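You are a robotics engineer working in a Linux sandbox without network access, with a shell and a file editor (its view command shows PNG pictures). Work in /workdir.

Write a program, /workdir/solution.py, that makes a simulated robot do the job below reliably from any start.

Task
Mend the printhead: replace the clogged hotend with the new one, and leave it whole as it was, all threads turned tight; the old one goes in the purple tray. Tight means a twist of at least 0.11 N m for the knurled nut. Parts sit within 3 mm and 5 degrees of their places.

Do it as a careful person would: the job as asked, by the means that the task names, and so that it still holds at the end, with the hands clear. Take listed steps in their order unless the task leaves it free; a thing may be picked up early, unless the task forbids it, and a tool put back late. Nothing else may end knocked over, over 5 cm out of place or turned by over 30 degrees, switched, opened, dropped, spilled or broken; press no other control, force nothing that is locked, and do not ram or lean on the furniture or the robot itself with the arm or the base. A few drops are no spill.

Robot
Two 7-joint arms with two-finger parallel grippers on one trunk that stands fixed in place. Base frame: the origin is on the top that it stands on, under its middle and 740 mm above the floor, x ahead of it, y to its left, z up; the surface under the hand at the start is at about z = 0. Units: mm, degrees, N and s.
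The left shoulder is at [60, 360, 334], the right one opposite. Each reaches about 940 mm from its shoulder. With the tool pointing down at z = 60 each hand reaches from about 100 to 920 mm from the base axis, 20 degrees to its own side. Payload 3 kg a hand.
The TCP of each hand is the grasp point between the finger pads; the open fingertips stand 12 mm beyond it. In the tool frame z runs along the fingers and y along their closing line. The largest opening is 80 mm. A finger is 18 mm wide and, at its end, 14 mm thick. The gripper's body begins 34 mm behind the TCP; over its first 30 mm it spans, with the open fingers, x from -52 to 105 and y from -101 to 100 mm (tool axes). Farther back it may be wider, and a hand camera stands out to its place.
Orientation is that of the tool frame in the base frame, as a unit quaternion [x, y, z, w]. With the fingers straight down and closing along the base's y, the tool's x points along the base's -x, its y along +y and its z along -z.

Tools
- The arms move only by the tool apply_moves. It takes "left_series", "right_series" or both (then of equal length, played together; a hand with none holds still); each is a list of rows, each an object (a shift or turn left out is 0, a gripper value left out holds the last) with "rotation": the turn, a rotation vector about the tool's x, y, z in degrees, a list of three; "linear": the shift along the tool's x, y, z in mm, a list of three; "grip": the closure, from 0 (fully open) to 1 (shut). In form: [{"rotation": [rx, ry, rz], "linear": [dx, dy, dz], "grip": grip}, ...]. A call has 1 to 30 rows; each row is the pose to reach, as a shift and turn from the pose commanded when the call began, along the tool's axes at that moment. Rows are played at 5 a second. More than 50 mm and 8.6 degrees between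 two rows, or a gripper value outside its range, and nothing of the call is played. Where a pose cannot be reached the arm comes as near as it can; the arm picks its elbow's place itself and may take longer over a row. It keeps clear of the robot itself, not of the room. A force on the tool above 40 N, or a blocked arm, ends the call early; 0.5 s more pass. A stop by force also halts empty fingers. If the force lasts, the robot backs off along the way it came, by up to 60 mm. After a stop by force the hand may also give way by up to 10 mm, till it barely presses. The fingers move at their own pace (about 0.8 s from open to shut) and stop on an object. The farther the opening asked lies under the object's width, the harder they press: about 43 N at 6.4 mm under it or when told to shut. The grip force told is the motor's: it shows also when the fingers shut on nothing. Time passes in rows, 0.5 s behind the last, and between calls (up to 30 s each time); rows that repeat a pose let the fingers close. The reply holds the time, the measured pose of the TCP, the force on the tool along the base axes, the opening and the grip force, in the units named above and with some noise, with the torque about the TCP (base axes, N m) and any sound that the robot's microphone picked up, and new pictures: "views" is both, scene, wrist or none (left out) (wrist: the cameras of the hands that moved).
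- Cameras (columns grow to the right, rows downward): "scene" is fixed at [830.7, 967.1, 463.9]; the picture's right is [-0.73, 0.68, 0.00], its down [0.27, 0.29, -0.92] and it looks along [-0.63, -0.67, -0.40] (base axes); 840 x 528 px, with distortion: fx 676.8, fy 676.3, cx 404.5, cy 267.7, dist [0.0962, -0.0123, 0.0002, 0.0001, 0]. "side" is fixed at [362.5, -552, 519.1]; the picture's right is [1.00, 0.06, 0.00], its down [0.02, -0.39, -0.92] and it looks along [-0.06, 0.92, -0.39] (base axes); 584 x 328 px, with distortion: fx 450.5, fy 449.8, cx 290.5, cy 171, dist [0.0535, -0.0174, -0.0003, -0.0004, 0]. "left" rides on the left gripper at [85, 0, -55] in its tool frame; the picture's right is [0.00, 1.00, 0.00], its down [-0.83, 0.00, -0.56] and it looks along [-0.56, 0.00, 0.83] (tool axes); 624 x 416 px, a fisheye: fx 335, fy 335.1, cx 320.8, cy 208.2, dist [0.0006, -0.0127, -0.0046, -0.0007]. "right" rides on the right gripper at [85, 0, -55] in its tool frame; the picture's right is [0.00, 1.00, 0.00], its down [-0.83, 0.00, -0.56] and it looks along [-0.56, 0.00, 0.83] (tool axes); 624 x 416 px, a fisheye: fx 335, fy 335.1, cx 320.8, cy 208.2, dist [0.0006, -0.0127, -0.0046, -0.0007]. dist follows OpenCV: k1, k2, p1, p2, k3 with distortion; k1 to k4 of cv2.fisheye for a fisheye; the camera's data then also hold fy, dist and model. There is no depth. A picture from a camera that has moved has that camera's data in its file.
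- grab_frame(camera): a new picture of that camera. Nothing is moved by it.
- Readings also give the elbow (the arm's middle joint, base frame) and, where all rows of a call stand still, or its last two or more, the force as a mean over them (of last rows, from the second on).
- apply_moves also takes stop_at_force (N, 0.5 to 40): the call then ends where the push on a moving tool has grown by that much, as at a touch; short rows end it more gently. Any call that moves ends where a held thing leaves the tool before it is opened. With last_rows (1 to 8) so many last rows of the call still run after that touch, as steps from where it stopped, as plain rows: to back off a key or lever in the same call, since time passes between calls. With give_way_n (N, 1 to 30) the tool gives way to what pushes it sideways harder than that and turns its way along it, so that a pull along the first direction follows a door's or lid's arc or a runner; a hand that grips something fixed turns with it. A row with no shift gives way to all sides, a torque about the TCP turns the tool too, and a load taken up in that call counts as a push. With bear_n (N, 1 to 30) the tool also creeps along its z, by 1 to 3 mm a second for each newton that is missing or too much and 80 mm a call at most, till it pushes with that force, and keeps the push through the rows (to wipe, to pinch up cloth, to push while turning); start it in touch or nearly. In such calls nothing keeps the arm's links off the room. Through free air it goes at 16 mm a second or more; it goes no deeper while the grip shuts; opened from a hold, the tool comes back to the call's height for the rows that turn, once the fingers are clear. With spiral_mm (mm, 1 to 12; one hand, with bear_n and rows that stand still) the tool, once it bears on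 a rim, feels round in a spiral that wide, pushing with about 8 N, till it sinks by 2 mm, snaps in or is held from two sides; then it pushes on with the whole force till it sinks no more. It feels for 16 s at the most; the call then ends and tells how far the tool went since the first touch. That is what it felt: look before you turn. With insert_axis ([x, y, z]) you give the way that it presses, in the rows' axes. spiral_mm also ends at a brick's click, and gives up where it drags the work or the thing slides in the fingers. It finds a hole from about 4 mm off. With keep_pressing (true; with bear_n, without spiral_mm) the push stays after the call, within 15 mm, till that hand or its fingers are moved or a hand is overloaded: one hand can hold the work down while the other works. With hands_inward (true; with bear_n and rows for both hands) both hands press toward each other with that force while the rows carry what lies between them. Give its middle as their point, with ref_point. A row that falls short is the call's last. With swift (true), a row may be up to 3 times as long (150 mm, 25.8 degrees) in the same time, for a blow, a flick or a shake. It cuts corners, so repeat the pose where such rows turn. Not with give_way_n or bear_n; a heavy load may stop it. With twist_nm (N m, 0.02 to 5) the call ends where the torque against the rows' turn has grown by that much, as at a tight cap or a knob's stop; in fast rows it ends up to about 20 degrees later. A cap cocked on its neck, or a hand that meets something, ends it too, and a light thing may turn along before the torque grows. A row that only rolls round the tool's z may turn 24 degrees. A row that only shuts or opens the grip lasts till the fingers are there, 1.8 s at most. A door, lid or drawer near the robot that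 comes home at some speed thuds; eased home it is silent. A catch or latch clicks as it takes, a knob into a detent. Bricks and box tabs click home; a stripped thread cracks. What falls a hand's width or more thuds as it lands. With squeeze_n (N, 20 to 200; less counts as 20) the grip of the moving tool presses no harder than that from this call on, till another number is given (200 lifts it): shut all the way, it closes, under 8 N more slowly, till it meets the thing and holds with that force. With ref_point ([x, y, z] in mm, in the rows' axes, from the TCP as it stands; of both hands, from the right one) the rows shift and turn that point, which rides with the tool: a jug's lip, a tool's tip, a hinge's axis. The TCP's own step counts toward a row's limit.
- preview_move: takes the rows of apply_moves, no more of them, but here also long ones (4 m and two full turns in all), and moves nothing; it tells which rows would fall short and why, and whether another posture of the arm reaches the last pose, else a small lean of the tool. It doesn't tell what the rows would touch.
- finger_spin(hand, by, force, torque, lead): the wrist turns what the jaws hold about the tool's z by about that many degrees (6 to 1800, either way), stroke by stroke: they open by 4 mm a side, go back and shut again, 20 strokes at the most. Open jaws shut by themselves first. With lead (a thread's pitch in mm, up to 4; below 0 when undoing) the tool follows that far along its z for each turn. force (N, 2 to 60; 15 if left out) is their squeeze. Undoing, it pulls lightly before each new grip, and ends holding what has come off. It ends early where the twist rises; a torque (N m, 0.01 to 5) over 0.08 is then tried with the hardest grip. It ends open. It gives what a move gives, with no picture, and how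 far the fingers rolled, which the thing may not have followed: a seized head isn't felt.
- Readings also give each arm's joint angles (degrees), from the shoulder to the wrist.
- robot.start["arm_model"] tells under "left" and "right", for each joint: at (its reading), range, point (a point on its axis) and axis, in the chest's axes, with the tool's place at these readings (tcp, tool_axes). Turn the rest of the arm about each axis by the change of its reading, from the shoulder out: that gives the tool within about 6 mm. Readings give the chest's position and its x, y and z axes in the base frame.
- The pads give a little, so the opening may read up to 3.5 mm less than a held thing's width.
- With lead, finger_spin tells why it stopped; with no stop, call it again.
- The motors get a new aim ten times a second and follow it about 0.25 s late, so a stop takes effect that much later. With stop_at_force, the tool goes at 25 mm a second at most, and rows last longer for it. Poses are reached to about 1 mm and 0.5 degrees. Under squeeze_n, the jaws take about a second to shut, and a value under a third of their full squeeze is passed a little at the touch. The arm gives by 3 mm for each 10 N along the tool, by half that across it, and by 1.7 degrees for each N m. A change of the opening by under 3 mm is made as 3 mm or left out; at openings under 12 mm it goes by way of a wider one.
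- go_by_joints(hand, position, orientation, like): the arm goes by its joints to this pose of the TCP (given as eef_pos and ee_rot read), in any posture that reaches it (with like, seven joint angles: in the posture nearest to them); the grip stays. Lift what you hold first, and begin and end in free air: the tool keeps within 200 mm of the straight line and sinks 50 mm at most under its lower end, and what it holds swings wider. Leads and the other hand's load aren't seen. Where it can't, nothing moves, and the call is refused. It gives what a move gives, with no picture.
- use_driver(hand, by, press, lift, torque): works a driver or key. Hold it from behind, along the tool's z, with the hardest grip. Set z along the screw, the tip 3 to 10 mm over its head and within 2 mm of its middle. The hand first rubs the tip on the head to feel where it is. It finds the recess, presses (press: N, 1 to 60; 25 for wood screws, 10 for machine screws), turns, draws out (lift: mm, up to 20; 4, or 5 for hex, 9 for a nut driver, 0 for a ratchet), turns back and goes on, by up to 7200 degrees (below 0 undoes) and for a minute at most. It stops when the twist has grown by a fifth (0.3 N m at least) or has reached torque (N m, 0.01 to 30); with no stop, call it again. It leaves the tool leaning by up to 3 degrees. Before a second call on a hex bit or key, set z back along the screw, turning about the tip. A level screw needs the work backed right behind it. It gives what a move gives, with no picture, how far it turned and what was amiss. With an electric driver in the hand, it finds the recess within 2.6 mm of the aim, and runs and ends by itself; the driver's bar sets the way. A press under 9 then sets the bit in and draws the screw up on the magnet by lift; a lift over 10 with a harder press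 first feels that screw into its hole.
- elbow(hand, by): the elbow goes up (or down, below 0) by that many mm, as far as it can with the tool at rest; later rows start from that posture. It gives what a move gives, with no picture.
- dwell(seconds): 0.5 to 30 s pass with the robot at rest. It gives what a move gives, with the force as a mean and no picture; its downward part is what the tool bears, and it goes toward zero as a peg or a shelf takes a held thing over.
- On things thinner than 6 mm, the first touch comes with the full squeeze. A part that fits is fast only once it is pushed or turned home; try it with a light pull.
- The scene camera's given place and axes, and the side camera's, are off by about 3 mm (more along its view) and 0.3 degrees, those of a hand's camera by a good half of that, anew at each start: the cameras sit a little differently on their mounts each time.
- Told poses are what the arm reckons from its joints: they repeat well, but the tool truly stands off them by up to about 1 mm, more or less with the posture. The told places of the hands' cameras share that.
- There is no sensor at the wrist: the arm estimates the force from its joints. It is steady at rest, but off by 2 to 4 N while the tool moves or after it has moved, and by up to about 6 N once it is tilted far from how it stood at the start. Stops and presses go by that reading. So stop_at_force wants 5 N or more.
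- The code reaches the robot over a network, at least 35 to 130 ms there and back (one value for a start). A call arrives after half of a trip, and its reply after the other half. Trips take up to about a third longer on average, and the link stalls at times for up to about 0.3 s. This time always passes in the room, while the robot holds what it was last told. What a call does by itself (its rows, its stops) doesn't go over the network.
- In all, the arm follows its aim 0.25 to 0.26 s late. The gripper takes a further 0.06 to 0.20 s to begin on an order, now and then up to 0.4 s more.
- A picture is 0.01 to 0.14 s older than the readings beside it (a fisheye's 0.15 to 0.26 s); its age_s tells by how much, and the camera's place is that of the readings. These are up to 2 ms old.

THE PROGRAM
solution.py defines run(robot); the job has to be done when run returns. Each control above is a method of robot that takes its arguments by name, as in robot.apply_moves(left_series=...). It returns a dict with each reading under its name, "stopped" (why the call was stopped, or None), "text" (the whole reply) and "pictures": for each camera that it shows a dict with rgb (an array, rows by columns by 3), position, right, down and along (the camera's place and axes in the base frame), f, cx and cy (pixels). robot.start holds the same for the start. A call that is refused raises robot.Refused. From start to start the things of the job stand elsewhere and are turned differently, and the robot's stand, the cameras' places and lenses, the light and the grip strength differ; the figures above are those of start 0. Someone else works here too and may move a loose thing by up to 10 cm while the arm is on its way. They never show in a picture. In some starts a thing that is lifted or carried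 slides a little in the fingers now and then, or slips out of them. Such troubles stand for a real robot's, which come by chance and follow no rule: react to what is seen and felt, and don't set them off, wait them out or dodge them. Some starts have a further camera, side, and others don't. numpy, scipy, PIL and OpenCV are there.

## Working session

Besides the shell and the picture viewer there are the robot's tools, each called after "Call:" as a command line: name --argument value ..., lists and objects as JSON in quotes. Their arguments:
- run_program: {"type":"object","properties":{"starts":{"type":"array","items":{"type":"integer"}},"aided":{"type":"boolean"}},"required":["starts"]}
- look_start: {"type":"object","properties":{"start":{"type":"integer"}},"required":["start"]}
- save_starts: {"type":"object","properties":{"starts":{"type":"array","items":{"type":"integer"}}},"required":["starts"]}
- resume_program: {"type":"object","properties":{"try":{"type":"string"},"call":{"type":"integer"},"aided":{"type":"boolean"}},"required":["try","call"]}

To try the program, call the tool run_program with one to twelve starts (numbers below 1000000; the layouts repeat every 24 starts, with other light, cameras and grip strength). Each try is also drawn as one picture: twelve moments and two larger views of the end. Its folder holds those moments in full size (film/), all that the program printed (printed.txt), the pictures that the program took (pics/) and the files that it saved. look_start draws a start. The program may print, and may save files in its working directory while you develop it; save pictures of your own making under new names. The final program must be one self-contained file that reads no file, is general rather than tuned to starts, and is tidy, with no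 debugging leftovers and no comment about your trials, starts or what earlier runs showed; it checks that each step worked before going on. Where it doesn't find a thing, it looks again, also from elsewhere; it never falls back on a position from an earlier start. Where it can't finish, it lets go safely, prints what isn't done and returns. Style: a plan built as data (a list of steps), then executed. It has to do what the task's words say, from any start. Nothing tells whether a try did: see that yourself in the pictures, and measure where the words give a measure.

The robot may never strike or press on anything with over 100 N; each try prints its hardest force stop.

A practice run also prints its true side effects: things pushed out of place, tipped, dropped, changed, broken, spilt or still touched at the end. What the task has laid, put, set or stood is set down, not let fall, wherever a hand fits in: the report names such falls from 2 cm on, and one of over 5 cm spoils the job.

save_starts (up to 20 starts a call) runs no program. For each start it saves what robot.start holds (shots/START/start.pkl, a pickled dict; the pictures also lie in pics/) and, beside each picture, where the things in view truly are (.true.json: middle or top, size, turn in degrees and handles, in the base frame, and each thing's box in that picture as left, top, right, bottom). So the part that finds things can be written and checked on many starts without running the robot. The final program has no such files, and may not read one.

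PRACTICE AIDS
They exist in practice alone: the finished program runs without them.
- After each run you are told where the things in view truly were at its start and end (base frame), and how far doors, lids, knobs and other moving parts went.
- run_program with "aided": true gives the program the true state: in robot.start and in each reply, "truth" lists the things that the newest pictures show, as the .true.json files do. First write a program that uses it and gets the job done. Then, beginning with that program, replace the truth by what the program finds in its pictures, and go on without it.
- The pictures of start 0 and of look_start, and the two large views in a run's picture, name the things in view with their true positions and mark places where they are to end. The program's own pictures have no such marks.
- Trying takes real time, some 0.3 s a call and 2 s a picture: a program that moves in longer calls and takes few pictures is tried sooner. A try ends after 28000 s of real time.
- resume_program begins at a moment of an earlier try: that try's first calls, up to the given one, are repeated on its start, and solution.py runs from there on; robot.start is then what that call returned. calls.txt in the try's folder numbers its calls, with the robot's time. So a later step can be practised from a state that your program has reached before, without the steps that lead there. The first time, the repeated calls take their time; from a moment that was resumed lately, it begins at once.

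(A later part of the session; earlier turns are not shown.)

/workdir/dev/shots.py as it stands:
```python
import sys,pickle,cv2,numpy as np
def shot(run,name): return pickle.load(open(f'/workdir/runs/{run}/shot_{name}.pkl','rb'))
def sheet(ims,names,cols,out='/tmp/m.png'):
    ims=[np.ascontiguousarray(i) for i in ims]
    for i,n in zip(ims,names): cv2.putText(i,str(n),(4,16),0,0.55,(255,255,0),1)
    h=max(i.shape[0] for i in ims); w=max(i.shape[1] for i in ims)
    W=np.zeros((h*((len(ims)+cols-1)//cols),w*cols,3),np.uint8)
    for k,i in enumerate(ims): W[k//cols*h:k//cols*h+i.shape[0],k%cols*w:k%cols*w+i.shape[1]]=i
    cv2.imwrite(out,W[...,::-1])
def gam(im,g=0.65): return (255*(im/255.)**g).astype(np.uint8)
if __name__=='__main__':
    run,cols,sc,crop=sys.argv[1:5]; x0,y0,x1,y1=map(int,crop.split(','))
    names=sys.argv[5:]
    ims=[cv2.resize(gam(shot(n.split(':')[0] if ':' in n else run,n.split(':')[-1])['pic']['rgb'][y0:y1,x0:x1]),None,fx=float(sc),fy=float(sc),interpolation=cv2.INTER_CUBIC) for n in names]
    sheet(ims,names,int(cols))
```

Call:
run_program --starts '[108,109,110,111,112,113,114,115,116,117,118,119]' --aided true

```text
start 108: the program ran to its end; ended at 27 s after 21 calls; force stops 0; side effects: none; picture: runs/010_start108/film.png
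truly, at the start (base frame, mm): head carriage middle [327.0, 393.0, 51.0], turned -106.0 degrees; new hotend middle [177.0, 436.0, 11.0], turned -57.0 degrees; neck clamp middle [323.0, 394.0, 52.0], turned -106.0 degrees; cooling duct middle [276.0, 407.0, 52.0], turned -106.0 degrees; fan shroud middle [304.0, 399.0, 64.0], turned -106.0 degrees; head fan middle [304.0, 399.0, 76.0], turned -106.0 degrees; fan grille middle [304.0, 399.0, 88.0], turned -106.0 degrees; knurled nut middle [329.0, 413.0, 98.0], turned -106.0 degrees; knurled nut middle [279.0, 386.0, 98.0], turned -106.0 degrees; clogged hotend middle [301.0, 400.0, 45.0], turned -106.0 degrees; purple tray top [81.0, 166.0, 4.0], turned -138.0 degrees; leaflet middle [541.0, 217.0, 133.0], turned -143.0 degrees; leaflet middle [793.0, -121.0, 133.0], turned 45.0 degrees; sun gear middle [293.0, -18.0, 19.0], turned -140.0 degrees
truly, at the end (base frame, mm): head carriage middle [327.0, 393.0, 51.0], turned -106.0 degrees; new hotend middle [177.0, 436.0, 11.0], turned -57.0 degrees; neck clamp middle [323.0, 394.0, 52.0], turned -106.0 degrees; cooling duct middle [276.0, 407.0, 52.0], turned -106.0 degrees; fan shroud middle [304.0, 399.0, 64.0], turned -106.0 degrees; head fan middle [304.0, 399.0, 76.0], turned -106.0 degrees; fan grille middle [304.0, 399.0, 88.0], turned -106.0 degrees; knurled nut middle [329.0, 413.0, 98.0], turned -106.0 degrees; knurled nut middle [279.0, 386.0, 98.0], turned -106.0 degrees; clogged hotend middle [301.0, 400.0, 45.0], turned -106.0 degrees; purple tray top [81.0, 166.0, 4.0], turned -138.0 degrees; sun gear middle [293.0, -18.0, 19.0], turned -140.0 degrees; leaflet middle [54.0, -874.0, 133.0], turned 45.0 degrees; leaflet middle [541.0, 217.0, 133.0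], turned -143.0 degrees
done

start 109: the program ran to its end; ended at 89 s after 75 calls; force stops 0; side effects: none; picture: runs/010_start109/film.png
truly, at the start (base frame, mm): head carriage middle [436.0, -94.0, 51.0], turned -159.0 degrees; new hotend middle [339.0, 124.0, 11.0], turned -65.0 degrees; neck clamp middle [434.0, -90.0, 52.0], turned -159.0 degrees; cooling duct middle [417.0, -44.0, 52.0], turned -159.0 degrees; fan shroud middle [427.0, -71.0, 64.0], turned -159.0 degrees; head fan middle [427.0, -71.0, 76.0], turned -159.0 degrees; fan grille middle [427.0, -71.0, 88.0], turned -159.0 degrees; knurled nut middle [453.0, -83.0, 98.0], turned -159.0 degrees; knurled nut middle [401.0, -60.0, 98.0], turned -159.0 degrees; clogged hotend middle [426.0, -68.0, 45.0], turned -159.0 degrees; purple tray top [202.0, 25.0, 4.0], turned 132.0 degrees; leaflet middle [355.0, -400.0, 133.0], turned 129.0 degrees
truly, at the end (base frame, mm): head carriage middle [436.0, -94.0, 51.0], turned -159.0 degrees; new hotend middle [394.0, 71.0, 11.0], turned -60.0 degrees; neck clamp middle [434.0, -90.0, 52.0], turned -159.0 degrees; cooling duct middle [417.0, -44.0, 52.0], turned -159.0 degrees; fan shroud middle [427.0, -71.0, 64.0], turned -159.0 degrees; head fan middle [427.0, -71.0, 76.0], turned -159.0 degrees; fan grille middle [427.0, -71.0, 88.0], turned -159.0 degrees; knurled nut middle [453.0, -83.0, 98.0], turned -159.0 degrees; knurled nut middle [401.0, -60.0, 98.0], turned -159.0 degrees; clogged hotend middle [426.0, -68.0, 45.0], turned -159.0 degrees; purple tray top [202.0, 25.0, 4.0], turned 132.0 degrees; purple tray middle [202.0, 25.0, 14.0], turned 132.0 degrees; sun gear middle [18.0, -187.0, 19.0], turned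 130.0 degrees; planet gear middle [-67.0, 152.0, 11.0], turned 136.0 degrees
done

start 110: the program ran to its end; ended at 100 s after 75 calls; force stops 0; side effects: none; picture: runs/010_start110/film.png
truly, at the start (base frame, mm): head carriage middle [469.0, -296.0, 51.0], turned 143.0 degrees; new hotend middle [325.0, 60.0, 11.0], turned -21.0 degrees; neck clamp middle [471.0, -293.0, 52.0], turned 143.0 degrees; cooling duct middle [501.0, -254.0, 52.0], turned 143.0 degrees; fan shroud middle [483.0, -277.0, 64.0], turned 143.0 degrees; head fan middle [483.0, -277.0, 76.0], turned 143.0 degrees; fan grille middle [483.0, -277.0, 88.0], turned 143.0 degrees; knurled nut middle [487.0, -305.0, 98.0], turned 143.0 degrees; knurled nut middle [479.0, -249.0, 98.0], turned 143.0 degrees; clogged hotend middle [485.0, -274.0, 45.0], turned 143.0 degrees; purple tray top [237.0, -11.0, 4.0], turned 132.0 degrees; leaflet middle [343.0, -509.0, 133.0], turned 143.0 degrees
truly, at the end (base frame, mm): head carriage middle [469.0, -296.0, 51.0], turned 143.0 degrees; new hotend middle [325.0, 60.0, 11.0], turned -21.0 degrees; neck clamp middle [471.0, -293.0, 52.0], turned 143.0 degrees; cooling duct middle [501.0, -254.0, 52.0], turned 143.0 degrees; fan shroud middle [483.0, -277.0, 64.0], turned 143.0 degrees; head fan middle [483.0, -277.0, 76.0], turned 143.0 degrees; fan grille middle [483.0, -277.0, 88.0], turned 143.0 degrees; knurled nut middle [487.0, -305.0, 98.0], turned 143.0 degrees; knurled nut middle [479.0, -249.0, 98.0], turned 143.0 degrees; clogged hotend middle [485.0, -274.0, 45.0], turned 143.0 degrees; purple tray top [237.0, -11.0, 4.0], turned 132.0 degrees; purple tray middle [237.0, -11.0, 14.0], turned 132.0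 degrees; sun gear middle [53.0, -223.0, 19.0], turned 131.0 degrees; planet gear middle [-32.0, 117.0, 11.0], turned 136.0 degrees
done

start 111: the program ran to its end; ended at 93 s after 75 calls; force stops 0; side effects: none; picture: runs/010_start111/film.png
truly, at the start (base frame, mm): head carriage middle [583.0, -335.0, 51.0], turned 163.0 degrees; new hotend middle [633.0, -115.0, 11.0], turned -50.0 degrees; neck clamp middle [585.0, -331.0, 52.0], turned 163.0 degrees; cooling duct middle [599.0, -285.0, 52.0], turned 163.0 degrees; fan shroud middle [590.0, -312.0, 64.0], turned 163.0 degrees; head fan middle [590.0, -312.0, 76.0], turned 163.0 degrees; fan grille middle [590.0, -312.0, 88.0], turned 163.0 degrees; knurled nut middle [604.0, -337.0, 98.0], turned 163.0 degrees; knurled nut middle [577.0, -287.0, 98.0], turned 163.0 degrees; clogged hotend middle [591.0, -309.0, 45.0], turned 163.0 degrees; purple tray top [482.0, -32.0, 4.0], turned 33.0 degrees; leaflet middle [384.0, -553.0, 133.0], turned 129.0 degrees; purple tray middle [482.0, -32.0, 14.0], turned 33.0 degrees; sun gear middle [195.0, -293.0, 19.0], turned 131.0 degrees
truly, at the end (base frame, mm): head carriage middle [583.0, -335.0, 51.0], turned 163.0 degrees; new hotend middle [633.0, -115.0, 11.0], turned -50.0 degrees; neck clamp middle [585.0, -331.0, 52.0], turned 163.0 degrees; cooling duct middle [599.0, -285.0, 52.0], turned 163.0 degrees; fan shroud middle [590.0, -312.0, 64.0], turned 163.0 degrees; head fan middle [590.0, -312.0, 76.0], turned 163.0 degrees; fan grille middle [590.0, -312.0, 88.0], turned 163.0 degrees; knurled nut middle [604.0, -337.0, 98.0], turned 163.0 degrees; knurled nut middle [577.0, -287.0, 98.0], turned 163.0 degrees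; clogged hotend middle [591.0, -309.0, 45.0], turned 163.0 degrees; purple tray top [482.0, -32.0, 4.0], turned 33.0 degrees; purple tray middle [482.0, -32.0, 14.0], turned 33.0 degrees; planet gear middle [110.0, 46.0, 11.0], turned 136.0 degrees; sun gear middle [195.0, -293.0, 19.0], turned 131.0 degrees
done

start 112: the program ran to its end; ended at 28 s after 21 calls; force stops 0; side effects: none; picture: runs/010_start112/film.png
truly, at the start (base frame, mm): head carriage middle [279.0, 224.0, 51.0], turned -90.0 degrees; new hotend middle [83.0, 186.0, 11.0], turned 56.0 degrees; neck clamp middle [275.0, 224.0, 52.0], turned -90.0 degrees; cooling duct middle [226.0, 223.0, 52.0], turned -90.0 degrees; fan shroud middle [255.0, 223.0, 64.0], turned -90.0 degrees; head fan middle [255.0, 223.0, 76.0], turned -90.0 degrees; fan grille middle [255.0, 223.0, 88.0], turned -90.0 degrees; knurled nut middle [275.0, 244.0, 98.0], turned -90.0 degrees; knurled nut middle [235.0, 203.0, 98.0], turned -90.0 degrees; clogged hotend middle [252.0, 223.0, 45.0], turned -90.0 degrees; purple tray top [190.0, -75.0, 4.0], turned -93.0 degrees; leaflet middle [521.0, 209.0, 133.0], turned -77.0 degrees; sun gear middle [470.0, -55.0, 19.0], turned -94.0 degrees; leaflet middle [896.0, 225.0, 133.0], turned 90.0 degrees
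truly, at the end (base frame, mm): head carriage middle [279.0, 224.0, 51.0], turned -90.0 degrees; new hotend middle [83.0, 186.0, 11.0], turned 56.0 degrees; neck clamp middle [275.0, 224.0, 52.0], turned -90.0 degrees; cooling duct middle [226.0, 223.0, 52.0], turned -90.0 degrees; fan shroud middle [255.0, 223.0, 64.0], turned -90.0 degrees; head fan middle [255.0, 223.0, 76.0], turned -90.0 degrees; fan grille middle [255.0, 223.0, 88.0], turned -90.0 degrees; knurled nut middle [275.0, 244.0, 98.0], turned -90.0 degrees; knurled nut middle [235.0, 203.0, 98.0], turned -90.0 degrees; clogged hotend middle [252.0, 223.0, 45.0], turned -90.0 degrees; purple tray top [190.0, -75.0, 4.0], turned -93.0 degrees; gear stand middle [300.0, -830.0, 38.0], turned -90.0 degrees; leaflet middle [521.0, 209.0, 133.0], turned -77.0 degrees; sun gear middle [470.0, -55.0, 19.0], turned -94.0 degrees
done

start 113: the program ran to its end; ended at 29 s after 21 calls; force stops 0; side effects: none; picture: runs/010_start113/film.png
truly, at the start (base frame, mm): head carriage middle [262.0, 189.0, 51.0], turned -64.0 degrees; new hotend middle [86.0, 205.0, 11.0], turned 101.0 degrees; neck clamp middle [259.0, 187.0, 52.0], turned -64.0 degrees; cooling duct middle [215.0, 166.0, 52.0], turned -64.0 degrees; fan shroud middle [241.0, 179.0, 64.0], turned -64.0 degrees; head fan middle [241.0, 179.0, 76.0], turned -64.0 degrees; fan grille middle [241.0, 179.0, 88.0], turned -64.0 degrees; knurled nut middle [250.0, 205.0, 98.0], turned -64.0 degrees; knurled nut middle [231.0, 152.0, 98.0], turned -64.0 degrees; clogged hotend middle [238.0, 177.0, 45.0], turned -64.0 degrees; purple tray top [190.0, -75.0, 4.0], turned -93.0 degrees; leaflet middle [514.0, 303.0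, 133.0], turned -83.0 degrees; sun gear middle [470.0, -55.0, 19.0], turned -94.0 degrees
truly, at the end (base frame, mm): head carriage middle [262.0, 189.0, 51.0], turned -64.0 degrees; new hotend middle [86.0, 205.0, 11.0], turned 101.0 degrees; neck clamp middle [259.0, 187.0, 52.0], turned -64.0 degrees; cooling duct middle [215.0, 166.0, 52.0], turned -64.0 degrees; fan shroud middle [241.0, 179.0, 64.0], turned -64.0 degrees; head fan middle [241.0, 179.0, 76.0], turned -64.0 degrees; fan grille middle [241.0, 179.0, 88.0], turned -64.0 degrees; knurled nut middle [250.0, 205.0, 98.0], turned -64.0 degrees; knurled nut middle [231.0, 152.0, 98.0], turned -64.0 degrees; clogged hotend middle [238.0, 177.0, 45.0], turned -64.0 degrees; purple tray top [190.0, -75.0, 4.0], turned -93.0 degrees; gear stand middle [300.0, -830.0, 38.0], turned -90.0 degrees; sun gear middle [470.0, -55.0, 19.0], turned -94.0 degrees
done

start 114: the program ran to its end; ended at 26 s after 21 calls; force stops 0; side effects: none; picture: runs/010_start114/film.png
truly, at the start (base frame, mm): head carriage middle [337.0, 385.0, 51.0], turned -171.0 degrees; new hotend middle [230.0, 545.0, 11.0], turned 158.0 degrees; neck clamp middle [337.0, 389.0, 52.0], turned -171.0 degrees; cooling duct middle [329.0, 437.0, 52.0], turned -171.0 degrees; fan shroud middle [333.0, 409.0, 64.0], turned -171.0 degrees; head fan middle [333.0, 409.0, 76.0], turned -171.0 degrees; fan grille middle [333.0, 409.0, 88.0], turned -171.0 degrees; knurled nut middle [356.0, 392.0, 98.0], turned -171.0 degrees; knurled nut middle [311.0, 425.0, 98.0], turned -171.0 degrees; clogged hotend middle [333.0, 412.0, 45.0], turned -171.0 degrees; purple tray top [180.0, 255.0, 4.0], turned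 152.0 degrees; leaflet middle [793.0, -121.0, 133.0], turned 45.0 degrees; blue mailer left lid wing middle [935.0, -408.0, 2.0], turned to 0.0 degrees (shut 90.0, open 0.0); blue mailer tuck flap middle [947.0, -275.0, 2.0], turned to -0.0 degrees (shut 90.0, open 0.0); pipe clip middle [846.0, -578.0, 8.0], turned 33.0 degrees; leaflet middle [590.0, 195.0, 133.0], turned -146.0 degrees
truly, at the end (base frame, mm): head carriage middle [337.0, 385.0, 51.0], turned -171.0 degrees; new hotend middle [230.0, 545.0, 11.0], turned 158.0 degrees; neck clamp middle [337.0, 389.0, 52.0], turned -171.0 degrees; cooling duct middle [329.0, 437.0, 52.0], turned -171.0 degrees; fan shroud middle [333.0, 409.0, 64.0], turned -171.0 degrees; head fan middle [333.0, 409.0, 76.0], turned -171.0 degrees; fan grille middle [333.0, 409.0, 88.0], turned -171.0 degrees; knurled nut middle [356.0, 392.0, 98.0], turned -171.0 degrees; knurled nut middle [311.0, 425.0, 98.0], turned -171.0 degrees; clogged hotend middle [333.0, 412.0, 45.0], turned -171.0 degrees; purple tray top [180.0, 255.0, 4.0], turned 152.0 degrees; sun gear middle [293.0, -18.0, 19.0], turned -140.0 degrees; leaflet middle [54.0, -874.0, 133.0], turned 45.0 degrees
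truly, parts that move: blue mailer left lid wing turns from 90 (shut) to 0 (open) degrees: 0 at the start, 0 to 0 on the way, 0 at the end; blue mailer tuck flap turns from 90 (shut) to 0 (open) degrees: -0 at the start, -0 to -0 on the way, -0 at the end; blue mailer lid turns from 90 (shut) to 0 (open) degrees: -0 at the start, -0 to -0 on the way, -0 at the end
done

start 115: the program ran to its end; ended at 27 s after 21 calls; force stops 0; side effects: none; picture: runs/010_start115/film.png
truly, at the start (base frame, mm): head carriage middle [321.0, 479.0, 51.0], turned -99.0 degrees; new hotend middle [166.0, 289.0, 11.0], turned -72.0 degrees; neck clamp middle [317.0, 480.0, 52.0], turned -99.0 degrees; cooling duct middle [269.0, 487.0, 52.0], turned -99.0 degrees; fan shroud middle [297.0, 483.0, 64.0], turned -99.0 degrees; head fan middle [297.0, 483.0, 76.0], turned -99.0 degrees; fan grille middle [297.0, 483.0, 88.0], turned -99.0 degrees; knurled nut middle [320.0, 500.0, 98.0], turned -99.0 degrees; knurled nut middle [275.0, 466.0, 98.0], turned -99.0 degrees; clogged hotend middle [294.0, 484.0, 45.0], turned -99.0 degrees; purple tray top [81.0, 166.0, 4.0], turned -138.0 degrees; leaflet middle [504.0, 187.0, 133.0], turned -117.0 degrees; sun gear middle [293.0, -18.0, 19.0], turned -140.0 degrees
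truly, at the end (base frame, mm): head carriage middle [321.0, 479.0, 51.0], turned -99.0 degrees; new hotend middle [166.0, 289.0, 11.0], turned -72.0 degrees; neck clamp middle [317.0, 480.0, 52.0], turned -99.0 degrees; cooling duct middle [269.0, 487.0, 52.0], turned -99.0 degrees; fan shroud middle [297.0, 483.0, 64.0], turned -99.0 degrees; head fan middle [297.0, 483.0, 76.0], turned -99.0 degrees; fan grille middle [297.0, 483.0, 88.0], turned -99.0 degrees; knurled nut middle [320.0, 500.0, 98.0], turned -99.0 degrees; knurled nut middle [275.0, 466.0, 98.0], turned -99.0 degrees; clogged hotend middle [294.0, 484.0, 45.0], turned -99.0 degrees; purple tray top [81.0, 166.0, 4.0], turned -138.0 degrees; leaflet middle [504.0, 187.0, 133.0], turned -117.0 degrees; sun gear middle [293.0, -18.0, 19.0], turned -140.0 degrees; leaflet middle [54.0, -874.0, 133.0], turned 45.0 degrees
done

start 116: the program ran to its end; ended at 28 s after 21 calls; force stops 0; side effects: none; picture: runs/010_start116/film.png
truly, at the start (base frame, mm): head carriage middle [178.0, -92.0, 51.0], turned 163.0 degrees; new hotend middle [263.0, 321.0, 11.0], turned 56.0 degrees; neck clamp middle [179.0, -88.0, 52.0], turned 163.0 degrees; cooling duct middle [194.0, -41.0, 52.0], turned 163.0 degrees; fan shroud middle [185.0, -69.0, 64.0], turned 163.0 degrees; head fan middle [185.0, -69.0, 76.0], turned 163.0 degrees; fan grille middle [185.0, -69.0, 88.0], turned 163.0 degrees; knurled nut middle [198.0, -94.0, 98.0], turned 163.0 degrees; knurled nut middle [172.0, -44.0, 98.0], turned 163.0 degrees; clogged hotend middle [186.0, -65.0, 45.0], turned 163.0 degrees; purple tray top [147.0, 180.0, 4.0], turned 115.0 degrees
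truly, at the end (base frame, mm): head carriage middle [178.0, -92.0, 51.0], turned 163.0 degrees; new hotend middle [263.0, 321.0, 11.0], turned 56.0 degrees; neck clamp middle [179.0, -88.0, 52.0], turned 163.0 degrees; cooling duct middle [194.0, -41.0, 52.0], turned 163.0 degrees; fan shroud middle [185.0, -69.0, 64.0], turned 163.0 degrees; head fan middle [185.0, -69.0, 76.0], turned 163.0 degrees; fan grille middle [185.0, -69.0, 88.0], turned 163.0 degrees; knurled nut middle [198.0, -94.0, 98.0], turned 163.0 degrees; knurled nut middle [172.0, -44.0, 98.0], turned 163.0 degrees; clogged hotend middle [186.0, -65.0, 45.0], turned 163.0 degrees; purple tray top [147.0, 180.0, 4.0], turned 115.0 degrees
done

start 117: the program ran to its end; ended at 93 s after 75 calls; force stops 0; side effects: none; picture: runs/010_start117/film.png
truly, at the start (base frame, mm): head carriage middle [520.0, -200.0, 51.0], turned 147.0 degrees; new hotend middle [396.0, -90.0, 11.0], turned -68.0 degrees; neck clamp middle [522.0, -197.0, 52.0], turned 147.0 degrees; cooling duct middle [549.0, -156.0, 52.0], turned 147.0 degrees; fan shroud middle [533.0, -180.0, 64.0], turned 147.0 degrees; head fan middle [533.0, -180.0, 76.0], turned 147.0 degrees; fan grille middle [533.0, -180.0, 88.0], turned 147.0 degrees; knurled nut middle [539.0, -208.0, 98.0], turned 147.0 degrees; knurled nut middle [527.0, -153.0, 98.0], turned 147.0 degrees; clogged hotend middle [535.0, -177.0, 45.0], turned 147.0 degrees; purple tray top [237.0, -11.0, 4.0], turned 132.0 degrees; leaflet middle [384.0, -419.0, 133.0], turned 140.0 degrees
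truly, at the end (base frame, mm): head carriage middle [520.0, -200.0, 51.0], turned 147.0 degrees; new hotend middle [396.0, -90.0, 11.0], turned -68.0 degrees; neck clamp middle [522.0, -197.0, 52.0], turned 147.0 degrees; cooling duct middle [549.0, -156.0, 52.0], turned 147.0 degrees; fan shroud middle [533.0, -180.0, 64.0], turned 147.0 degrees; head fan middle [533.0, -180.0, 76.0], turned 147.0 degrees; fan grille middle [533.0, -180.0, 88.0], turned 147.0 degrees; knurled nut middle [539.0, -208.0, 98.0], turned 147.0 degrees; knurled nut middle [527.0, -153.0, 98.0], turned 147.0 degrees; clogged hotend middle [535.0, -177.0, 45.0], turned 147.0 degrees; purple tray top [237.0, -11.0, 4.0], turned 132.0 degrees; purple tray middle [237.0, -11.0, 14.0], turned 132.0 degrees; sun gear middle [53.0, -223.0, 19.0], turned 131.0 degrees; planet gear middle [-32.0, 117.0, 11.0], turned 136.0 degrees; leaflet middle [384.0, -419.0, 133.0], turned 140.0 degrees
done

start 118: the program ran to its end; ended at 94 s after 75 calls; force stops 0; side effects: none; picture: runs/010_start118/film.png
truly, at the start (base frame, mm): head carriage middle [705.0, -311.0, 51.0], turned 144.0 degrees; new hotend middle [502.0, -215.0, 11.0], turned -164.0 degrees; neck clamp middle [707.0, -308.0, 52.0], turned 144.0 degrees; cooling duct middle [736.0, -268.0, 52.0], turned 144.0 degrees; fan shroud middle [719.0, -292.0, 64.0], turned 144.0 degrees; head fan middle [719.0, -292.0, 76.0], turned 144.0 degrees; fan grille middle [719.0, -292.0, 88.0], turned 144.0 degrees; knurled nut middle [723.0, -320.0, 98.0], turned 144.0 degrees; knurled nut middle [714.0, -264.0, 98.0], turned 144.0 degrees; clogged hotend middle [721.0, -289.0, 45.0], turned 144.0 degrees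; purple tray top [532.0, -83.0, 4.0], turned -57.0 degrees; leaflet middle [366.0, -541.0, 133.0], turned 145.0 degrees; purple tray middle [532.0, -83.0, 14.0], turned -57.0 degrees
truly, at the end (base frame, mm): head carriage middle [705.0, -311.0, 51.0], turned 144.0 degrees; new hotend middle [457.0, -150.0, 11.0], turned -167.0 degrees; neck clamp middle [707.0, -308.0, 52.0], turned 144.0 degrees; cooling duct middle [736.0, -268.0, 52.0], turned 144.0 degrees; fan shroud middle [719.0, -292.0, 64.0], turned 144.0 degrees; head fan middle [719.0, -292.0, 76.0], turned 144.0 degrees; fan grille middle [719.0, -292.0, 88.0], turned 144.0 degrees; knurled nut middle [723.0, -320.0, 98.0], turned 144.0 degrees; knurled nut middle [714.0, -264.0, 98.0], turned 144.0 degrees; clogged hotend middle [721.0, -289.0, 45.0], turned 144.0 degrees; purple tray top [532.0, -83.0, 4.0], turned -57.0 degrees; purple tray middle [532.0, -83.0, 14.0], turned -57.0 degrees; sun gear middle [195.0, -293.0, 19.0], turned 131.0 degrees
done

start 119: the program ran to its end; ended at 27 s after 21 calls; force stops 0; side effects: none; picture: runs/010_start119/film.png
truly, at the start (base frame, mm): head carriage middle [621.0, -269.0, 51.0], turned 94.0 degrees; new hotend middle [409.0, -258.0, 11.0], turned -35.0 degrees; neck clamp middle [625.0, -269.0, 52.0], turned 94.0 degrees; cooling duct middle [674.0, -266.0, 52.0], turned 94.0 degrees; fan shroud middle [645.0, -268.0, 64.0], turned 94.0 degrees; head fan middle [645.0, -268.0, 76.0], turned 94.0 degrees; fan grille middle [645.0, -268.0, 88.0], turned 94.0 degrees; knurled nut middle [626.0, -289.0, 98.0], turned 94.0 degrees; knurled nut middle [664.0, -247.0, 98.0], turned 94.0 degrees; clogged hotend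 middle [649.0, -268.0, 45.0], turned 94.0 degrees; purple tray top [378.0, -81.0, 4.0], turned 132.0 degrees; leaflet middle [404.0, -536.0, 133.0], turned 129.0 degrees; purple tray middle [378.0, -81.0, 14.0], turned 132.0 degrees
truly, at the end (base frame, mm): head carriage middle [621.0, -269.0, 51.0], turned 94.0 degrees; new hotend middle [409.0, -258.0, 11.0], turned -35.0 degrees; neck clamp middle [625.0, -269.0, 52.0], turned 94.0 degrees; cooling duct middle [674.0, -266.0, 52.0], turned 94.0 degrees; fan shroud middle [645.0, -268.0, 64.0], turned 94.0 degrees; head fan middle [645.0, -268.0, 76.0], turned 94.0 degrees; fan grille middle [645.0, -268.0, 88.0], turned 94.0 degrees; knurled nut middle [626.0, -289.0, 98.0], turned 94.0 degrees; knurled nut middle [664.0, -247.0, 98.0], turned 94.0 degrees; clogged hotend middle [649.0, -268.0, 45.0], turned 94.0 degrees; purple tray top [378.0, -81.0, 4.0], turned 132.0 degrees; leaflet middle [91.0, -793.0, 133.0], turned -45.0 degrees; leaflet middle [404.0, -536.0, 133.0], turned 129.0 degrees; purple tray middle [378.0, -81.0, 14.0], turned 132.0 degrees
done
```

```bash
cd /workdir; for s in 109 111; do sed -n '/^POS/,$p' runs/010_start$s/log.txt | grep '^step' | sed 's/  */ /g; s/\[ /\[/g' | cut -c6-120; echo; done; python3 - <<'EOF'
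import sys; sys.path.insert(0,'/workdir/dev')
from shots import *
for s in (109,118):
    for n in ['right1','right2','left2','park','n0','n1','n2','n3','n4']:
        x=shot(f'010_start{s}',n); print(s,n,x['p'],[(t['centre'],t['yaw']) for t in x['truth'] if t['name']=='new hotend'])
EOF
```

```text
[0. 0. 0.] 1 {} got [-0.1 0. 0. ] from p0 [-0.1 0. 0. ] [0.976, 0.216, 0.0, 0.002] 58.3
[0. 0. 0.] 1 {} got [0.1 0. 0. ] from p0 [0. 0. 0.] [0.976, 0.216, 0.0, 0.002] 59.1
[0. 0. 30.] 1 {} got [0.5 -0.4 30.1] from p0 [0.5 -0.4 30.1] [0.976, 0.216, 0.0, 0.002] 59.9
[0. 0. 0.] 1 {} got [-0.1 0.2 -0.2] from p0 [0.4 -0.2 29.9] [0.976, 0.216, 0.0, 0.002] 60.6
[0. 0. -20.] 1 {} got [0.6 -0.1 -19.9] from p0 [1. -0.3 10. ] [0.976, 0.216, 0.0, 0.002] 61.4
[0. 0. 0.] 1 {} got [-0.2 -0.2 0. ] from p0 [0.8 -0.5 10. ] [0.976, 0.216, 0.0, 0.002] 62.1
[0. 0. -5.] 1 {} got [0.2 1. -5.4] from p0 [1. 0.5 4.6] [0.976, 0.216, 0.0, 0.002] 62.9
[0. 0. -5.] 1 {} got [0. -0.2 -4.8] from p0 [1. 0.3 -0.2] [0.976, 0.216, 0.0, 0.002] 63.6
[-1. -0.3 0.2] 1 {} got [-1.2 -0.2 0.6] from p0 [-0.2 0.1 0.4] [0.976, 0.216, 0.0, 0.002] 64.4
[0.2 -0.1 -0.4] 1 {} got [0. 0.1 -1.2] from p0 [-0.2 0.2 -0.8] [0.976, 0.216, 0.0, 0.002] 65.2
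[0.2 -0.2 0.8] 1 {} got [-0.1 -1.2 1. ] from p0 [-0.3 -1. 0.2] [0.976, 0.216, 0.0, 0.002] 65.9
[0.3 1. -0.2] 1 {} got [0.5 1.7 0.3] from p0 [0.2 0.7 0.5] [0.976, 0.216, 0.0, 0.002] 66.7
[0.3 0. 0. ] 1 {} got [0. -0.1 -0.1] from p0 [0.2 0.6 0.4] [0.976, 0.216, 0.0, 0.002] 67.4
[0.3 0. 0. ] 1 {} got [0.9 -0.2 -0.3] from p0 [1.1 0.4 0.1] [0.976, 0.216, 0.0, 0.002] 68.2
[0.3 0. 0. ] 1 {} got [-0.1 0. 0. ] from p0 [1. 0.4 0.1] [0.976, 0.216, 0.0, 0.002] 69.0
[-0.3 0. 0. ] 1 {} got [0. 0. 0.] from p0 [1. 0.4 0.1] [0.976, 0.216, 0.0, 0.002] 69.7
[-0.3 0. 0. ] 1 {} got [0. 0. 0.] from p0 [1. 0.4 0.1] [0.976, 0.216, 0.0, 0.002] 70.5
[-0.3 0. 0. ] 1 {} got [-1.1 0.3 0. ] from p0 [-0.1 0.7 0.1] [0.976, 0.216, 0.0, 0.002] 71.2
[-0.3 0. 0. ] 1 {} got [0.2 0.1 0. ] from p0 [0.1 0.8 0.1] [0.976, 0.216, 0.0, 0.002] 72.0
[0. 0.3 0. ] 1 {} got [-0.1 -0.1 0. ] from p0 [0. 0.7 0.1] [0.976, 0.216, 0.0, 0.002] 72.7
[0. 0.3 0. ] 1 {} got [0. 0. 0.] from p0 [0. 0.7 0.1] [0.976, 0.216, 0.0, 0.002] 73.5
[0. 0.3 0. ] 1 {} got [0.4 1.1 0.1] from p0 [0.4 1.8 0.2] [0.976, 0.216, 0.0, 0.002] 74.2
[0. -0.3 0. ] 1 {} got [0. -0.1 -0.1] from p0 [0.4 1.7 0.1] [0.976, 0.216, 0.0, 0.002] 75.0
[0. -0.3 0. ] 1 {} got [-0.2 -1.4 0.1] from p0 [0.2 0.3 0.2] [0.976, 0.216, 0.0, 0.002] 75.8
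[0. -0.3 0. ] 1 {} got [0. 0.1 0. ] from p0 [0.2 0.4 0.2] [0.976, 0.216, 0.0, 0.002] 76.5
[0. -0.3 0. ] 1 {} got [0. 0. 0.] from p0 [0.2 0.4 0.2] [0.976, 0.216, 0.0, 0.002] 77.3
[0. 0. 20.] 4 {} got [-0.1 -1. 20.3] from p0 [0.1 -0.6 20.5] [0.976, 0.216, 0.0, 0.002] 78.6
[0. 0. -10.] 5 {} got [0.2 0.8 -10.1] from p0 [0.3 0.2 10.4] [0.976, 0.216, 0.0, 0.002] 80.2
[0. 0. -10.] 5 {'stop_at_force': 8} got [-0.2 0. -9.9] from p0 [0.1 0.2 0.5] [0.976, 0.216, 0.0, 0.002] 81.8
[-0.1 -0.2 -0.5] 1 {} got [-0.1 -0.2 -1. ] from p0 [0. 0. -0.5] [0.976, 0.216, 0.0, 0.002] 82.5
[0. 0. 0.5] 1 {} got [-0.1 0. 1. ] from p0 [-0.1 0. 0.5] [0.976, 0.216, 0.0, 0.002] 83.3
[0.1 0. -0.5] 1 {} got [0. -0.2 -1.1] from p0 [-0.1 -0.2 -0.6] [0.976, 0.216, 0.0, 0.002] 84.0

[0. 0. 0.] 1 {} got [0. 0. 0.] from p0 [0. 0. 0.] [0.94, 0.342, 0.001, 0.0] 59.6
[0. 0. 0.] 1 {} got [0. 0. 0.] from p0 [0. 0. 0.] [0.94, 0.342, 0.001, 0.0] 60.4
[0. 0. 30.] 1 {} got [-0.9 0.5 29.7] from p0 [-0.9 0.5 29.7] [0.939, 0.343, 0.001, 0.0] 61.1
[0. 0. 0.] 1 {} got [0.4 -0.2 0.1] from p0 [-0.5 0.3 29.8] [0.94, 0.342, 0.001, 0.0] 61.9
[0. 0. -20.] 1 {} got [0.5 -0.1 -19.8] from p0 [0. 0.2 10. ] [0.939, 0.343, 0.002, 0.001] 62.6
[0. 0. 0.] 1 {} got [-0.2 -0.3 -0.4] from p0 [-0.2 -0.1 9.6] [0.94, 0.342, 0.001, 0.0] 63.4
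[0. 0. -5.] 1 {} got [0.2 0.3 -4.6] from p0 [0. 0.2 5. ] [0.94, 0.342, 0.001, 0.001] 64.1
[0. 0. -5.] 1 {} got [0.2 -0.1 -5.1] from p0 [0.2 0.1 -0.1] [0.94, 0.342, 0.001, 0.0] 64.9
[-0.2 -0.1 0.1] 1 {} got [-0.1 -0.1 -0.1] from p0 [0.1 0. -0.2] [0.94, 0.342, 0.001, 0.0] 65.6
[-0.1 0. 0.2] 1 {} got [0. 0. 0.] from p0 [0.1 0. -0.2] [0.94, 0.342, 0.001, 0.0] 66.3
[-0.1 0. 0.2] 1 {} got [-0.8 0.1 0.3] from p0 [-0.7 0.1 0.1] [0.939, 0.343, 0.001, 0.001] 67.1
[0.7 -0.1 -0.1] 1 {} got [0.8 -0.4 0.1] from p0 [0.1 -0.3 0.2] [0.94, 0.342, 0.001, 0.001] 67.8
[0.3 0. 0. ] 1 {} got [-0.1 0.3 0.2] from p0 [0. 0. 0.4] [0.94, 0.342, 0.001, 0.0] 68.6
[0.3 0. 0. ] 1 {} got [1.1 0. 0.2] from p0 [1.1 0. 0.6] [0.94, 0.342, 0.001, 0.0] 69.3
[0.3 0. 0. ] 1 {} got [-0.1 0. -0.2] from p0 [1. 0. 0.4] [0.94, 0.342, 0.001, 0.0] 70.1
[-0.3 0. 0. ] 1 {} got [0. 0. 0.] from p0 [1. 0. 0.4] [0.94, 0.342, 0.001, 0.0] 70.8
[-0.3 0. 0. ] 1 {} got [-1.1 0.1 -0.3] from p0 [-0.1 0.1 0.1] [0.939, 0.343, 0.001, 0.0] 71.6
[-0.3 0. 0. ] 1 {} got [0.1 -0.1 0.1] from p0 [0. 0. 0.2] [0.94, 0.342, 0.001, 0.0] 72.3
[-0.3 0. 0. ] 1 {} got [0. 0. 0.] from p0 [0. 0. 0.2] [0.94, 0.342, 0.001, 0.0] 73.0
[0. 0.3 0. ] 1 {} got [0. 0. 0.] from p0 [0. 0. 0.2] [0.94, 0.342, 0.001, 0.0] 73.8
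[0. 0.3 0. ] 1 {} got [0. 0. 0.] from p0 [0. 0. 0.2] [0.94, 0.342, 0.001, 0.0] 74.5
[0. 0.3 0. ] 1 {} got [0.2 1.2 0.2] from p0 [0.2 1.2 0.4] [0.939, 0.343, 0.001, 0.0] 75.3
[0. -0.3 0. ] 1 {} got [-0.4 -1.3 0. ] from p0 [-0.2 -0.1 0.4] [0.94, 0.342, 0.001, 0.0] 76.0
[0. -0.3 0. ] 1 {} got [0.1 0.2 0.2] from p0 [-0.1 0.1 0.6] [0.94, 0.342, 0.001, 0.0] 76.8
[0. -0.3 0. ] 1 {} got [0. 0. -0.1] from p0 [-0.1 0.1 0.5] [0.94, 0.342, 0.001, 0.0] 77.5
[0. -0.3 0. ] 1 {} got [0. 0. 0.] from p0 [-0.1 0.1 0.5] [0.94, 0.342, 0.001, 0.0] 78.2
[0. 0. 20.] 4 {} got [0. -0.4 19.9] from p0 [-0.1 -0.3 20.4] [0.94, 0.342, 0.001, 0.001] 79.6
[0. 0. -10.] 5 {} got [-0.3 0.3 -10.5] from p0 [-0.4 0. 9.9] [0.94, 0.342, 0.001, 0.001] 81.1
[0. 0. -10.] 5 {'stop_at_force': 8} got [0.1 -0.1 -9.4] from p0 [-0.3 -0.1 0.5] [0.94, 0.342, 0.001, 0.0] 82.7
[0.3 0.1 -0.5] 1 {} got [-0.4 -0.3 -0.9] from p0 [-0.7 -0.4 -0.4] [0.94, 0.342, 0.001, 0.0] 83.4
[0.7 0.4 0.4] 1 {} got [1.4 1. 1. ] from p0 [0.7 0.6 0.6] [0.94, 0.342, 0.001, 0.0] 84.2
[-0.7 -0.6 -0.6] 1 {} got [0. -1.1 -1. ] from p0 [0.7 -0.5 -0.4] [0.94, 0.342, 0.001, 0.0] 84.9

109 right1 [ 658.9 -199.3  430.2] [([339.0, 124.0, 11.0], -65.0)]
109 right2 [317.8   8.3 430. ] [([339.0, 124.0, 11.0], -65.0)]
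109 left2 [349.   15.3 430.2] [([339.0, 124.0, 11.0], -65.0)]
109 park [ 284.5 -750.3  430.1] [([339.0, 124.0, 11.0], -65.0)]
109 n0 [341.9 125.2 130.4] [([339.0, 124.0, 11.0], -65.0)]
109 n1 [342.1 125.4  59.7] [([394.0, 71.0, 11.0], -60.0)]
109 n2 [342.  125.4  59.8] [([394.0, 71.0, 11.0], -60.0)]
109 n3 [342.  125.1  60.1] [([394.0, 71.0, 11.0], -60.0)]
109 n4 [341.5 125.4  45.1] [([394.0, 71.0, 11.0], -60.0)]
118 right1 [ 658.5 -200.3  430.8] [([502.0, -215.0, 11.0], -164.0)]
118 right2 [318.9   8.1 430.1] [([502.0, -215.0, 11.0], -164.0)]
118 left2 [349.4  15.  430.1] [([502.0, -215.0, 11.0], -164.0)]
118 park [ 284.8 -749.9  429.7] [([502.0, -215.0, 11.0], -164.0)]
118 n0 [ 503.5 -218.1  130.1] [([502.0, -215.0, 11.0], -164.0)]
118 n1 [ 502.4 -218.4   60.2] [([457.0, -150.0, 11.0], -167.0)]
118 n2 [ 502.9 -218.4   59.9] [([457.0, -150.0, 11.0], -167.0)]
118 n3 [ 502.7 -218.    59.7] [([457.0, -150.0, 11.0], -167.0)]
118 n4 [ 503.1 -218.7   45.2] [([457.0, -150.0, 11.0], -167.0)]
```

```bash
cd /workdir; python3 dev/shots.py 006_start28 3 2.2 170,190,450,400 nut0_held grille_held fan_held shroud_held duct_held clamp_held; cp /tmp/m.png /tmp/m1.png; python3 dev/shots.py 010_start110 3 1.5 110,40,530,380 n0 n1 n2 n3 n4 t0; cp /tmp/m.png /tmp/m2.png
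```

```text
(no output)
```

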